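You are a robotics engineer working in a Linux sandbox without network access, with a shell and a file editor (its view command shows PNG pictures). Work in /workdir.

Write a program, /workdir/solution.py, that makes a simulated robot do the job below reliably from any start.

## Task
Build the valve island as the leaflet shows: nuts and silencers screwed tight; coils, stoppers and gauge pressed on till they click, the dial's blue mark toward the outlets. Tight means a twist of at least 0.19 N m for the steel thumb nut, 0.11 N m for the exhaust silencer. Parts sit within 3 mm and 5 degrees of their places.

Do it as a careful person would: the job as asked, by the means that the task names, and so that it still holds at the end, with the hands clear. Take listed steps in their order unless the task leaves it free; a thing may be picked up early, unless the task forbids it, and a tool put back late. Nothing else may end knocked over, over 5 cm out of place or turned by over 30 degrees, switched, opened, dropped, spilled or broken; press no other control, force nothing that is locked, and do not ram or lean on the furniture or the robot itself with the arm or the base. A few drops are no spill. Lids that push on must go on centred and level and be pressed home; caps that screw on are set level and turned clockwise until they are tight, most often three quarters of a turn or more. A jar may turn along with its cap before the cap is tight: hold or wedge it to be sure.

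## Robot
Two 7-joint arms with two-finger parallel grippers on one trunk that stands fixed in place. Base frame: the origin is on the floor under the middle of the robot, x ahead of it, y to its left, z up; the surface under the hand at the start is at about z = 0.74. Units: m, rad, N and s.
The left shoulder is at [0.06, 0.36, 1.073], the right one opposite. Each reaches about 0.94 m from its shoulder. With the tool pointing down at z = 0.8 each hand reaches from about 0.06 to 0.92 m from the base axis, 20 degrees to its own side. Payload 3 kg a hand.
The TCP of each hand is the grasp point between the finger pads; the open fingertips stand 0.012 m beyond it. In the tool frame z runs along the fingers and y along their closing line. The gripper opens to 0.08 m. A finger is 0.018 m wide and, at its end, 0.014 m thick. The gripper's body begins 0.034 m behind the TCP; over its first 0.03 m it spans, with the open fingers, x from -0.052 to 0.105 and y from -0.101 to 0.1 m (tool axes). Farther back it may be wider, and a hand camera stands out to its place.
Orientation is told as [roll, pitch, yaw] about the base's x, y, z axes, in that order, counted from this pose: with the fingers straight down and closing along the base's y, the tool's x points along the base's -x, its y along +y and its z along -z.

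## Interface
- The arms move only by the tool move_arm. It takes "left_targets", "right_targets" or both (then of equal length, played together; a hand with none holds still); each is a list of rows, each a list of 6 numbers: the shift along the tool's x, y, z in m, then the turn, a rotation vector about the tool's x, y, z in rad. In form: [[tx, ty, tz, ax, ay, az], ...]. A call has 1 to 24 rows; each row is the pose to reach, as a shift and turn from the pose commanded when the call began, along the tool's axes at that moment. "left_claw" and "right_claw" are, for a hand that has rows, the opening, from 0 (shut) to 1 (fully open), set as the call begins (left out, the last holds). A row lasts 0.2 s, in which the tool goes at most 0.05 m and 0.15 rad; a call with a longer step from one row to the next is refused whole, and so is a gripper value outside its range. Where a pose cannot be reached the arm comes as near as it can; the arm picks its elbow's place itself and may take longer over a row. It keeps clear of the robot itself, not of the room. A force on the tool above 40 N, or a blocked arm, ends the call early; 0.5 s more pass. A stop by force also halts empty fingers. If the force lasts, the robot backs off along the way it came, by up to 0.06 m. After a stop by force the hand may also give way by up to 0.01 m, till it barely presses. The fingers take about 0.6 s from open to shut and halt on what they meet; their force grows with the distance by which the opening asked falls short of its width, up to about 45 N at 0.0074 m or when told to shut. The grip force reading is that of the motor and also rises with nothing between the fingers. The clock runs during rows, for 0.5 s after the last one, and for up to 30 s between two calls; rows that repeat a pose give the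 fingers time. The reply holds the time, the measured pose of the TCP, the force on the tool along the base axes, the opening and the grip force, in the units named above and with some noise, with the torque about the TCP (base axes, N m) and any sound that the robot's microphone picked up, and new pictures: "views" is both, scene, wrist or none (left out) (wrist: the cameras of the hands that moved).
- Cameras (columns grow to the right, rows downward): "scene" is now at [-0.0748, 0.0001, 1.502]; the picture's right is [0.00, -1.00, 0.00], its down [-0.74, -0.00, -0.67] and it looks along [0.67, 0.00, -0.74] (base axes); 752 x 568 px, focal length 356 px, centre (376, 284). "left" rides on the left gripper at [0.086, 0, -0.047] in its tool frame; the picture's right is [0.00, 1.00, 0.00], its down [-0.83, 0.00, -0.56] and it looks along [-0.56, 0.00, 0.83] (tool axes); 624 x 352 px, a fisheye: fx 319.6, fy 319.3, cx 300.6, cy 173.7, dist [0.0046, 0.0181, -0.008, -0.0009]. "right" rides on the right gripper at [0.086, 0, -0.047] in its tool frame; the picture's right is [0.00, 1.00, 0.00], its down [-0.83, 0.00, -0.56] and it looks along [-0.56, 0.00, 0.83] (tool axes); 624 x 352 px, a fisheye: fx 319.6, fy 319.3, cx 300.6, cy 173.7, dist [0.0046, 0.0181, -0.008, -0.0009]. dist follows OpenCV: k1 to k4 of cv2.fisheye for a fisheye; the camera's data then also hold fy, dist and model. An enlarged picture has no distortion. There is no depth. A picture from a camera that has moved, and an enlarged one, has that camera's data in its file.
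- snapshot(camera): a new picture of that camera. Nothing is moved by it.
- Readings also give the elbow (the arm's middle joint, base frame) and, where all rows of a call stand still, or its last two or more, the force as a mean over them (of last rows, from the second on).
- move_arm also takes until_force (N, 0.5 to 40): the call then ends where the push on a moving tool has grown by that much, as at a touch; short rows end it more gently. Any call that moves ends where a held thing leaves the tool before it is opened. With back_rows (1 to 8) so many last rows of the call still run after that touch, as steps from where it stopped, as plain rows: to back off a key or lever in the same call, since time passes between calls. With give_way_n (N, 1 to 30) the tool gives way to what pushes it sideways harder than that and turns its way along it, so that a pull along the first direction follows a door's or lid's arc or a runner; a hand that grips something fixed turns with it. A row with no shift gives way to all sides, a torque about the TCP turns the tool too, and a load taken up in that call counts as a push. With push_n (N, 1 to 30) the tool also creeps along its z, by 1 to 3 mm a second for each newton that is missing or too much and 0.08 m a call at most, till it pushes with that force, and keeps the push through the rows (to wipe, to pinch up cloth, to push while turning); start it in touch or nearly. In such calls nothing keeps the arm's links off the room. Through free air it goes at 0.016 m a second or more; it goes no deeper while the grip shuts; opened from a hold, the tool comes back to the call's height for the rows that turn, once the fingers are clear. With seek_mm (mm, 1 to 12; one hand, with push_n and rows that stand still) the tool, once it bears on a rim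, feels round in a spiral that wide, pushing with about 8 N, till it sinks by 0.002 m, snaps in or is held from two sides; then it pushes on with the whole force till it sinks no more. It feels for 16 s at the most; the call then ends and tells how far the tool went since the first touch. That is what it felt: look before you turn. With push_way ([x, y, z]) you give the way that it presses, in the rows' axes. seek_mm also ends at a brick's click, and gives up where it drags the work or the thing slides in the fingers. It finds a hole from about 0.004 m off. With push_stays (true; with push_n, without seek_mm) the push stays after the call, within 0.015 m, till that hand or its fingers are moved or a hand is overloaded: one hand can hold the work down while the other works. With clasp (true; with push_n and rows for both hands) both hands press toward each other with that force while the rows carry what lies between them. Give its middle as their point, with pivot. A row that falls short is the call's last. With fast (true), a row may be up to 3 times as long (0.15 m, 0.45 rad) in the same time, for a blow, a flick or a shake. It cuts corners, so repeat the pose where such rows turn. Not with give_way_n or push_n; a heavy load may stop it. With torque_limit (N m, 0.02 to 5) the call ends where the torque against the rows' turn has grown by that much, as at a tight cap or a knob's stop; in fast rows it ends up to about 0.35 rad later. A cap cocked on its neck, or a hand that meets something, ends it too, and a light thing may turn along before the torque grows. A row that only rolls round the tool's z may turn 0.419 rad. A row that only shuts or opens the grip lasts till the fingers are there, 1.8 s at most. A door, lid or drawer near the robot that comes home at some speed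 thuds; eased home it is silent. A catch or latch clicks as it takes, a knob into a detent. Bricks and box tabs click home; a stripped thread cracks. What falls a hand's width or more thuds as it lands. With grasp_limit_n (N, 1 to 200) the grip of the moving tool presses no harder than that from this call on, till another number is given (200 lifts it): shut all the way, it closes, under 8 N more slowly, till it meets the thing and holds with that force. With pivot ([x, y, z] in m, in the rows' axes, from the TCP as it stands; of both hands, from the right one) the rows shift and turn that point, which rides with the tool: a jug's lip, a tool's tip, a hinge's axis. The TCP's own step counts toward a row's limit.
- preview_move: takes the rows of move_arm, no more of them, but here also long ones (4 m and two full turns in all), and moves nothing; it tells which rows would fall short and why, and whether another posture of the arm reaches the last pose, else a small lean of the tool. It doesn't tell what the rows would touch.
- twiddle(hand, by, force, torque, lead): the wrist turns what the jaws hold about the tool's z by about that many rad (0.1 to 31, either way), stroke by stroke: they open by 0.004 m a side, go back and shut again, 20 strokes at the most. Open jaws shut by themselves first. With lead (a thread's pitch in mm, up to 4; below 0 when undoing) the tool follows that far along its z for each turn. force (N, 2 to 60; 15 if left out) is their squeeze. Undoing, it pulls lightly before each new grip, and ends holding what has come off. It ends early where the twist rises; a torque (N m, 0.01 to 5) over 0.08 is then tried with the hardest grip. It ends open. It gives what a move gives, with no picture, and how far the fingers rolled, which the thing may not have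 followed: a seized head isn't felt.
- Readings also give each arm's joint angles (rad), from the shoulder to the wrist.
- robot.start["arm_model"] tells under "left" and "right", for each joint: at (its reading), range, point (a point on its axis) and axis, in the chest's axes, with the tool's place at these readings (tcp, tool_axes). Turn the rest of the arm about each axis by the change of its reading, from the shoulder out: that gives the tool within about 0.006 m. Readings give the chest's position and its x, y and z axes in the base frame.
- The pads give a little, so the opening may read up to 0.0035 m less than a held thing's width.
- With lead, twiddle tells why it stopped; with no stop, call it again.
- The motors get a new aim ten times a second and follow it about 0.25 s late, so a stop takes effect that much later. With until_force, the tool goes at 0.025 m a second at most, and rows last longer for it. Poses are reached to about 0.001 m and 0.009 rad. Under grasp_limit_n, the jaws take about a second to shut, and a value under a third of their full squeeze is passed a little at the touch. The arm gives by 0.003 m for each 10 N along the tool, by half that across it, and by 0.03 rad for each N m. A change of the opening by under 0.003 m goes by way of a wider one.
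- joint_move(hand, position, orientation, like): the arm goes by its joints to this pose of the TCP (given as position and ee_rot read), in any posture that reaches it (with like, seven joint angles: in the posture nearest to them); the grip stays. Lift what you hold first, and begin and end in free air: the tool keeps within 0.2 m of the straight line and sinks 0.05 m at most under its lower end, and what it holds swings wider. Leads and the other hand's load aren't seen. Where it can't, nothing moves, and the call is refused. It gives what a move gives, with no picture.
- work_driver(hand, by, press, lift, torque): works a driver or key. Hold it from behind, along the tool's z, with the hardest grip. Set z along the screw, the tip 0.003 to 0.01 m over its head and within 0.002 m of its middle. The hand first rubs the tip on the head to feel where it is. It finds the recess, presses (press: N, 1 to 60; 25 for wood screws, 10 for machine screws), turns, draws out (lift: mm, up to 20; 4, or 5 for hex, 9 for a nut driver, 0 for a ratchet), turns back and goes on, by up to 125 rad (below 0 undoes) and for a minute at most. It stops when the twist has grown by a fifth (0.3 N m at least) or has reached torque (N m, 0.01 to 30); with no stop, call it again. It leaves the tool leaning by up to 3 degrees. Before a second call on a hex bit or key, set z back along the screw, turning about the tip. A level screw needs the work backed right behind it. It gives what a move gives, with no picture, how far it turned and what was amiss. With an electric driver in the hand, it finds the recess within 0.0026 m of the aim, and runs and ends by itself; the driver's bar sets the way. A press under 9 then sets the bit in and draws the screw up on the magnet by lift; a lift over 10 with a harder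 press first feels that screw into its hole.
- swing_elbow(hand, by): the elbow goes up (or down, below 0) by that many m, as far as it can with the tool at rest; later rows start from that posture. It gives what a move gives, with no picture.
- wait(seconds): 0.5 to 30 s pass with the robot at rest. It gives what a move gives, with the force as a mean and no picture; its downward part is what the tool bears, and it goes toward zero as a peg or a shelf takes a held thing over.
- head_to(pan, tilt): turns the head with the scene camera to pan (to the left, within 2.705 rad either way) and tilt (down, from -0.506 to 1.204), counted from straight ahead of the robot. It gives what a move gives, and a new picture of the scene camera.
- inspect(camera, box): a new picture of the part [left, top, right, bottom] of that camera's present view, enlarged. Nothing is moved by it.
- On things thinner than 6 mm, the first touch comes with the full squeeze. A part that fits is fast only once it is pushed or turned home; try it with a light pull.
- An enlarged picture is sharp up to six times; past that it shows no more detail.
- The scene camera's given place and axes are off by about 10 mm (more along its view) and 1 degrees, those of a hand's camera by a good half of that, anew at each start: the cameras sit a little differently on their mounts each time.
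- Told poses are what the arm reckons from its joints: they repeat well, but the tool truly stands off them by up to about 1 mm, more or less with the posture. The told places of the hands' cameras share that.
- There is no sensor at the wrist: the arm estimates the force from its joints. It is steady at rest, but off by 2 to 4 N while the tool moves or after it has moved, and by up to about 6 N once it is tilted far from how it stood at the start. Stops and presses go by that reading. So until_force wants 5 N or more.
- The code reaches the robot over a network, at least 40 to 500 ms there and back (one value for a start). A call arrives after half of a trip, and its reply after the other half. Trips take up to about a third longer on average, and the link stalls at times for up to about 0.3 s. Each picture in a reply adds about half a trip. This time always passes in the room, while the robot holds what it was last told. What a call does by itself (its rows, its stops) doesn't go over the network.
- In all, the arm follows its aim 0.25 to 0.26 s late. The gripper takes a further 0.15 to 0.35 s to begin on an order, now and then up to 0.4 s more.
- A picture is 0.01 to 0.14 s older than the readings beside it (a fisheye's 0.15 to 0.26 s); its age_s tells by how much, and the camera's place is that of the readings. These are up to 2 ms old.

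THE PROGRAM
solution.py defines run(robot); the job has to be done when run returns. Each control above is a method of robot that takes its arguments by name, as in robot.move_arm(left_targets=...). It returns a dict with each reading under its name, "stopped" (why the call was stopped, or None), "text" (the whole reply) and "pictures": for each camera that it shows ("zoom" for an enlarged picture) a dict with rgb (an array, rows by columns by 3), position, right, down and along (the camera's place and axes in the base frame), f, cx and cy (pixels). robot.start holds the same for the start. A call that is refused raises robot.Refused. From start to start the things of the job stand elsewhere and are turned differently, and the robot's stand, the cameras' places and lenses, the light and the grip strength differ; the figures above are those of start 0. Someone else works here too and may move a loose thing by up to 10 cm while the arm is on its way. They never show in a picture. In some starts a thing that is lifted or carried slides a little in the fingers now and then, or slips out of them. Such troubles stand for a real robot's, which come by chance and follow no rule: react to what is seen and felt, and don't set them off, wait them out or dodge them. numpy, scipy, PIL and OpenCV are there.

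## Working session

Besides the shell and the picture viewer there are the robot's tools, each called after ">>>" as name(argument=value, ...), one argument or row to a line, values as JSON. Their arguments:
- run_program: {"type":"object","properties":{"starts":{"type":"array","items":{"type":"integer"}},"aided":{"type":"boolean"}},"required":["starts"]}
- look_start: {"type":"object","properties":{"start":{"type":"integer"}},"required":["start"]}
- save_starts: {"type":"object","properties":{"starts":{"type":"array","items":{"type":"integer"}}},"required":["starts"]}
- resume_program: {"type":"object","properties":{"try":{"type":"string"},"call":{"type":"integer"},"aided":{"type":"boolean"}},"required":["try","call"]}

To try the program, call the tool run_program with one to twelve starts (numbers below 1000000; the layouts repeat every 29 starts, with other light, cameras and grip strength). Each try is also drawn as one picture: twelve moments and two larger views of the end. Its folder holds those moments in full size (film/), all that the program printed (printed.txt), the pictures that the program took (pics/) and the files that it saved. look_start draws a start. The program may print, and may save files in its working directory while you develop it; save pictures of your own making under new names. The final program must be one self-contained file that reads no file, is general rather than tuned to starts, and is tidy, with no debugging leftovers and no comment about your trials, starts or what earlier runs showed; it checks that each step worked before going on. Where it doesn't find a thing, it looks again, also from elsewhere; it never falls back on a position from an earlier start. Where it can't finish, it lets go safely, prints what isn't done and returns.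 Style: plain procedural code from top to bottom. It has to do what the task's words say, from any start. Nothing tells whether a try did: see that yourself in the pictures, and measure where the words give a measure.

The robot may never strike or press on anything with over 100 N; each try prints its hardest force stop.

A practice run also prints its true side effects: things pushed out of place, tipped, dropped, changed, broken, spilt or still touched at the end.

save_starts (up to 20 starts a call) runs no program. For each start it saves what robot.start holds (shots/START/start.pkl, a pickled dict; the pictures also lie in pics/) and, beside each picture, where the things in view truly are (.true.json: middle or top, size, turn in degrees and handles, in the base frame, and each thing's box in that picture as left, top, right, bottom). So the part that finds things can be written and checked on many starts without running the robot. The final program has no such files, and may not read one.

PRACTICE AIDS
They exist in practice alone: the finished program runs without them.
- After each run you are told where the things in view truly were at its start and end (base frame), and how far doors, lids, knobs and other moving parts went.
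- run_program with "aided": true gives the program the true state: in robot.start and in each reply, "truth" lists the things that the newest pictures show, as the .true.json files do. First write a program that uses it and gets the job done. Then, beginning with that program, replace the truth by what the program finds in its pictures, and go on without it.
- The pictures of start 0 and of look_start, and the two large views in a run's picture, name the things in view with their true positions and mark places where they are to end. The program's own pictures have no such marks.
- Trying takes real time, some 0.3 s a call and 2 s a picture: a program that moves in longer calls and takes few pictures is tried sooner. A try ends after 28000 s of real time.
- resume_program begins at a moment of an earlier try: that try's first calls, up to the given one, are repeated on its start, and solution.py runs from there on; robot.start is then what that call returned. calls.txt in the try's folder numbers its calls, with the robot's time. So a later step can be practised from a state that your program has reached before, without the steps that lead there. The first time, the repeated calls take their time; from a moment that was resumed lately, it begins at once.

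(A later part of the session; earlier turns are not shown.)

```bash
cd /workdir; ls; wc -l src/*.py dev/*.py
```

```text
base0.py
build.py
cal004.npy
cal1.pkl
col.pkl
dat.py
dev
fake.py
lib.py
meas1.py
meas2.py
meas3.py
mont.py
par.sh
pics
runs
shots
solution.py
src
start0
t1.py
t10.py
t11.py
t12.py
t13.py
t2.py
t3.py
t4.py
t5.py
t6.py
t7.py
t8.py
t9.py
v
  115 src/a_base.py
  194 src/b_models.py
  448 src/c_vision.py
  283 src/d_arm.py
   67 src/e_job.py
   22 dev/gather.py
   16 dev/hooks.py
 1145 total
```

```bash
cd /workdir; cat src/a_base.py src/b_models.py
```

```text
"""Build the valve island: valves, clamp bar, nuts, silencers, coils, stoppers, gauge.

Every thing on the bench has a small solid model, which is matched to the
pictures first by its colours and then by its edges. The same models give a
height map that keeps the hands clear. A part that cannot be taken from above
by a hand that also reaches its seat is first stood up on a free spot.

Poses are 4 x 4 matrices in the base frame; lengths are in metres, except in
the model tables, which are in millimetres.
"""
from types import SimpleNamespace

import cv2
import numpy as np
from scipy.optimize import least_squares
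from scipy.spatial.transform import Rotation

MM = 0.001
DEG = np.pi / 180
MM_DEG = np.repeat([MM, DEG], 3)
TABLE = 0.74
HANDS = ("left", "right")
UP = np.array([0.0, 0.0, 1.0])

# What is known during a run: the robot, its readings, the cameras and the things.
S = SimpleNamespace()


class Trouble(Exception):
    """A step did not work; the text tells what was seen or felt."""


# ---------------------------------------------------------------- geometry

def frame(position=(0, 0, 0), rotation=np.eye(3)):
    """Pose, or array of poses, from positions and rotation matrices."""
    position, rotation = np.asarray(position, float), np.asarray(rotation, float)
    pose = np.zeros(np.broadcast_shapes(position.shape[:-1], rotation.shape[:-2]) + (4, 4))
    pose[..., :3, :3], pose[..., :3, 3], pose[..., 3, 3] = rotation, position, 1
    return pose


def shift(x=0.0, y=0.0, z=0.0):
    return frame(np.stack(np.broadcast_arrays(x, y, z), -1))


def turn(x=0.0, y=0.0, z=0.0):
    """Pure rotation by the rotation vector (x, y, z)."""
    vector = np.stack(np.broadcast_arrays(x, y, z), -1).astype(float)
    matrices = Rotation.from_rotvec(vector.reshape(-1, 3)).as_matrix()
    return frame(rotation=matrices.reshape(vector.shape + (3,)))


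def twist(six):
    """Pose from a shift and a rotation vector."""
    six = np.moveaxis(np.asarray(six, float), -1, 0)
    return shift(*six[:3]) @ turn(*six[3:])


def untwist(pose):
    turns = Rotation.from_matrix(pose[..., :3, :3].reshape(-1, 3, 3)).as_rotvec()
    return np.concatenate([pose[..., :3, 3], turns.reshape(pose.shape[:-2] + (3,))], -1)


def inverse(pose):
    back = np.swapaxes(pose[..., :3, :3], -1, -2)
    return frame(-(back @ pose[..., :3, 3:])[..., 0], back)


def moved(pose, points):
    """Points (n, 3) as carried by a pose or by each of an array of poses."""
    return points @ np.swapaxes(pose[..., :3, :3], -1, -2) + pose[..., None, :3, 3]


def length(vectors):
    return np.linalg.norm(vectors, axis=-1)


def unit(vectors):
    return vectors / np.maximum(length(vectors), 1e-12)[..., None]


def tilt(pose):
    """Angle between a pose's z axis and the vertical."""
    return np.arccos(np.clip(pose[..., 2, 2], -1, 1))


def heading(pose):
    return np.arctan2(pose[..., 1, 0], pose[..., 0, 0])


def wrapped(angle):
    return (angle + np.pi) % (2 * np.pi) - np.pi


def blend(start, end, share):
    """Poses on the straight way from start to end."""
    return start @ twist(np.multiply.outer(share, untwist(inverse(start) @ end)))


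def grid(*axes):
    return [a.ravel() for a in np.meshgrid(*axes, indexing="ij")]


def circle(count):
    return np.arange(count) * 2 * np.pi / count


def cells(low, high, spacing):
    """Middles of equal cells, no wider than spacing, that fill low..high."""
    count = max(1, int(np.ceil((high - low) / spacing)))
    return low + (np.arange(count) + 0.5) * (high - low) / count


DOWN = turn(y=np.pi)
# ---------------------------------------------------------------- models (millimetres)

def drum(z0, z1, r0, r1, paint, x=0, y=0, exact=True):
    """Cylinder or cone frustum along z. Only exact solids lend their edges to a fit."""
    r = max(r0, r1)
    return SimpleNamespace(low=np.array([x - r, y - r, z0]) * MM, high=np.array([x + r, y + r, z1]) * MM,
                           radii=(r0 * MM, r1 * MM), paint=paint, exact=exact and paint != "plain")


def block(x, y, z, paint):
    low, high = np.array([x, y, z], float).T * MM
    return SimpleNamespace(low=low, high=high, radii=None, paint=paint, exact=paint != "plain")


# The manifold's origin lies on its top face, amid the gaskets; +y points away from the outlets.
PLATE = 26 * MM
STATIONS = (-60, -20, 20, 60)
STUDS = (-102, 102)
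EXHAUSTS = (-95, 95)
AUXILIARIES = (-48, 48)
STUD_ROW, PORT_ROW, STEM, MARK = -14, -66, 14, 10.5
LEAFLET_LEAN = 30 * DEG
WALLS = np.array([0.375, -0.68])  # back and right wall, from midway between the mats

# A part's origin is the middle of its foot; +z is up when it is fitted.
SOLIDS = {
    "manifold": [block((-122, 122), (-93, 36.6), (-0.5, 0), "white"),
                 block((-121.9, 121.9), (-92.9, 36.5), (-26, -0.5), "plain")]
    + [block((x - 11, x + 11), (-27, 27), (0, 0.05), "black") for x in STATIONS]
    + [drum(0, 8.5, 2.5, 2.5, "plain", x, y) for x in STATIONS for y in (-20, 20)]
    + [drum(0, 50, 4, 4, "plain", x, STUD_ROW) for x in STUDS]
    + [drum(0, 0.05, r, r, "hole", x, PORT_ROW) for x, r in ((-95, 7), (-48, 4.5), (0, 5.5), (48, 4.5), (95, 7))]
    + [block((x - 4, x + 4), (-100, -93), (-17, -9), "plain") for x in STATIONS],
    "valve": [block((-12, 12), (-28, 28), (0, 30), "blue"),
              block((-12.05, 12.05), (-19, 19), (14, 25), "white"),
              drum(30, 44.5, 4.5, 4.5, "steel", 0, STEM), drum(44.5, 46, 4.5, 3, "steel", 0, STEM)],
    "bar": [block((-114, 114), (-9, 9), (0, 8), "orange")]
    + [drum(-0.05, 8.05, 5, 5, "hole", x) for x in STUDS],
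    "nut": [drum(0, 2.2, 9, 9, "steel"), drum(2.2, 13, 7.5, 7.5, "steel"), drum(13, 25, 12.6, 12.6, "steel"),
            drum(-0.05, 0, 4.6, 4.6, "hole")],
    "silencer": [drum(0, 1.5, 5, 6.4, "brass"), drum(1.5, 9, 6.4, 6.4, "brass"), drum(9, 16, 12, 12, "brass", exact=False),
                 drum(16, 37, 10, 10, "brown"), drum(37, 40, 10, 8, "brown")],
    "coil": [drum(0, 8, 12, 12, "black"), drum(8, 14.5, 12, 12, "white"), drum(14.5, 22, 12, 12, "black"),
             drum(22, 24.5, 12, 10, "black"), drum(24.5, 25, 3, 3, "brass")],
    "stopper": [drum(0, 1.3, 2.8, 4, "red"), drum(1.3, 10, 4, 4, "red"), drum(10, 25, 7.3, 7.3, "red"),
                drum(25, 26, 7.3, 6.2, "red")],
    "gauge": [drum(0, 1.3, 3.8, 5, "brass"), drum(1.3, 10, 5, 5, "brass"), drum(10, 18, 7.5, 7.5, "brass"),
              drum(18, 19.5, 18.5, 20, "black"), drum(19.5, 34.5, 20, 20, "black"), drum(34.5, 36, 20, 18.5, "black"),
              drum(36, 36.05, 18.4, 18.4, "white"), drum(36.05, 36.1, 3.5, 3.5, "blue", 0, -MARK, exact=False)],
    "left mat": [block((-140, 140), (-120, 120), (0, 8), "beige")]
    + [drum(8, 14, 3, 3, "plain", 0, y) for y in (-84, -28, 28, 84)],
    "right mat": [block((-140, 140), (-120, 120), (0, 8), "green")]
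    + [drum(8, 14, 11, 11, "white", 90, y) for y in (-70, 0, 70)]
    + [drum(8, 14, 9, 9, "white", 16, y) for y in (0, 70)]
    + [drum(8, 18, 4, 4, "plain", -61, y) for y in (0, 70)],
    "leaflet": [block((0, 2), (-210, 210), (0, 297), "print")],
    "leaflet foot": [block((0, 0.1), (-210, 210), (0, 70), "white"), block((0, 0.1), (-235, 235), (-25, 0), "tinted")]
    + [block((0, 0.1), y, (0, 70), "tinted") for y in ((-235, -210), (210, 235))],
}

# Boxes (x, y, z, spacing of check points) round the hand's body, its camera and its flange, in the tool frame.
HAND_BODY = [((-17, 17), (-101, 101), (-52, -34), 8), ((-32, 32), (-104, 104), (-110, -62), 16),
             ((-53, -30), (-30, 30), (-95, -42), 10), ((72, 100), (-22, 22), (-60, -44), 9),
             ((30, 114), (-22, 22), (-95, -66), 14), ((-50, 50), (-50, 50), (-170, -105), 25)]


def scatter(area, spacing):
    """Two columns of numbers in 0..1 that spread points evenly over an area."""
    k = np.arange(max(3, int(area / spacing ** 2))) + 0.5
    return k / len(k), k * 0.618034 % 1


def surface(solid, spacing):
    """Points on a solid, their normals and the area that each stands for."""
    low, high = solid.low, solid.high
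    patches = []
    if solid.radii is None:
        for axis, side in zip(*grid([0, 1, 2], [0, 1])):
            area = np.delete(high - low, axis).prod()
            shares = np.insert(np.stack(scatter(area, spacing), 1), axis, side, 1)
            patches.append((low + shares * (high - low), (2 * side - 1) * np.eye(3)[axis], area))
    else:
        (r0, r1), rise, middle = solid.radii, high[2] - low[2], (low + high) * [0.5, 0.5, 0]
        for radii, heights, outward, upward, area in (
                ((r0, r1), (low[2], high[2]), rise, r0 - r1, np.pi * (r0 + r1) * np.hypot(rise, r0 - r1)),
                ((0, r0), (low[2], low[2]), 0, -1, np.pi * r0 ** 2),
                ((0, r1), (high[2], high[2]), 0, 1, np.pi * r1 ** 2)):
            share, around = scatter(area, spacing)
            out = np.stack([np.cos(2 * np.pi * around), np.sin(2 * np.pi * around), 0 * around], 1)
            radius = np.sqrt(np.interp(share, [0, 1], np.square(radii)))
            points = middle + out * radius[:, None] + np.outer(np.interp(share, [0, 1], heights), UP)
            patches.append((points, unit(outward * out + upward * UP), area))
    return (np.vstack([p for p, _, _ in patches]), np.vstack([np.broadcast_to(n, p.shape) for p, n, _ in patches]),
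            np.concatenate([np.full(len(p), area / len(p)) for p, _, area in patches]))


def rims(solid, spacing):
    """Points on a solid's sharp edges, and the edges' directions there."""
    low, high = solid.low, solid.high
    lines = []
    if solid.radii is None:
        for axis in np.flatnonzero(high - low > MM):
            spans = [[low[k], high[k]] for k in range(3)]
            spans[axis] = cells(low[axis] + 0.5 * MM, high[axis] - 0.5 * MM, spacing)
            lines.append((np.stack(grid(*spans), 1), np.eye(3)[axis]))
    else:
        for z, r in zip((low[2], high[2]), solid.radii):
            angle = circle(max(16, int(2 * np.pi * r / spacing)))
            out = np.stack([np.cos(angle), np.sin(angle), 0 * angle], 1)
            lines.append(((low + high) * [0.5, 0.5, 0] + r * out + z * UP, np.cross(UP, out)))
    return np.vstack([p for p, _ in lines]), np.vstack([np.broadcast_to(t, p.shape) for p, t in lines])


def pierce(solid, eye, rays):
    """Distance along each ray to a solid (infinite for a miss) and the normal there."""
    rays = np.where(abs(rays) < 1e-9, 1e-9, rays)
    bounds = (solid.low - eye) / rays, (solid.high - eye) / rays
    enter, leave = np.minimum(*bounds), np.maximum(*bounds)
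    if solid.radii is None:
        depth = enter.max(1)
        normals = -np.sign(rays) * (enter == depth[:, None])
        return np.where((depth < leave.min(1)) & (depth > 0), depth, np.inf), normals
    slope = (solid.radii[1] - solid.radii[0]) / (solid.high[2] - solid.low[2])
    off = (eye - (solid.low + solid.high) / 2)[..., :2]
    radius = solid.radii[0] + slope * (eye[..., 2] - solid.low[2])
    a = (rays[:, :2] ** 2).sum(1) - (slope * rays[:, 2]) ** 2
    b = (rays[:, :2] * off).sum(1) - slope * radius * rays[:, 2]
    c = (off ** 2).sum(-1) - radius ** 2
    root = b * b - a * c
    side = (-b - np.sqrt(np.maximum(root, 0))) / np.where(abs(a) < 1e-15, 1e-15, a)
    cap = enter[:, 2]
    on_cap = (a * cap + 2 * b) * cap + c <= 0
    on_side = (root > 0) & (side > cap) & (side < leave[:, 2])
    depth = np.where(on_cap, cap, np.where(on_side, side, np.inf))
    normals = unit(np.c_[unit(off + side[:, None] * rays[:, :2]), np.full(len(rays), -slope)])
    normals[on_cap] = -np.sign(rays[on_cap, 2:]) * UP
    return np.where(depth > 0, depth, np.inf), normals


def passing(low, high, eye, rays):
    """Numbers of the rays that pass through the ball round a box."""
    to_middle = (low + high) / 2 - eye
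    miss = (to_middle ** 2).sum(-1) - np.einsum("...k,...k", to_middle, rays) ** 2
    return np.flatnonzero(miss < ((high - low) ** 2).sum() / 4)


def bounds(solids):
    return np.min([solid.low for solid in solids], 0), np.max([solid.high for solid in solids], 0)


def cast(bodies, eye, rays):
    """What rays meet first among (solids, pose) pairs: distance, body number, paint and normal."""
    depth, body = np.full(len(rays), np.inf), np.full(len(rays), -1)
    paint, normal = np.full(len(rays), "", "U6"), np.zeros((len(rays), 3))
    for number, (solids, pose) in enumerate(bodies):
        local_eye, local_rays = (eye - pose[:3, 3]) @ pose[:3, :3], rays @ pose[:3, :3]
        close = passing(*bounds(solids), local_eye, local_rays)
        local_eye, local_rays = np.broadcast_to(local_eye, rays.shape)[close], local_rays[close]
        for solid in solids if len(close) else ():
            near = passing(solid.low, solid.high, local_eye, local_rays)
            new, normals = pierce(solid, local_eye[near], local_rays[near])
            first = new < depth[close[near]]
            hit = close[near[first]]
            depth[hit], body[hit], paint[hit] = new[first], number, solid.paint
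            normal[hit] = normals[first] @ pose[:3, :3].T
    return depth, body, paint, normal


SHAPES = {}
SIGHTLINES = unit(surface(block((-9, 9), (-9, 9), (-9, 9), ""), 4 * MM)[0])


def shape(kind):
    """Samples of a model: its skin for the map, coloured points for searching, edges for fitting."""
    if kind not in SHAPES:
        solids = SOLIDS[kind]
        low, high = bounds(solids)
        spacing = min(np.sqrt(sum(surface(s, 1.0)[2].sum() for s in solids) / 500), 8 * MM)
        samples = [surface(s, spacing) for s in solids]
        points, normals, areas = (np.concatenate(column) for column in zip(*samples))
        paints = np.concatenate([[s.paint] * len(sample[2]) for s, sample in zip(solids, samples)])
        rays = np.repeat(SIGHTLINES, len(points), 0)
        starts = np.tile(points + 0.01 * MM * normals, (len(SIGHTLINES), 1)) - rays
        open_air = cast([(solids, np.eye(4))], starts, rays)[0].reshape(len(SIGHTLINES), -1) > 1 - 0.01 * MM
        shown = open_air * areas
        seen = shown.max(0) > 0
        edges = [rims(s, spacing / 2.5) for s in solids if s.exact]
        skin = np.vstack([surface(s, 1.1 * MM)[0] for s in solids] + [rims(s, MM)[0] for s in solids])
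        SHAPES[kind] = SimpleNamespace(
            middle=(low + high) / 2, radius=length(high - low) / 2, height=high[2], spacing=spacing, skin=skin,
            hull=np.vstack([rims(s, spacing * 1.5)[0] for s in solids if s.paint != "hole"]).astype(np.float32),
            points=points[seen], normals=normals[seen], paints=paints[seen], shown=shown[:, seen].astype(np.float32),
            edges=np.vstack([p for p, _ in edges]), tangents=np.vstack([t for _, t in edges]))
    return SHAPES[kind]
```

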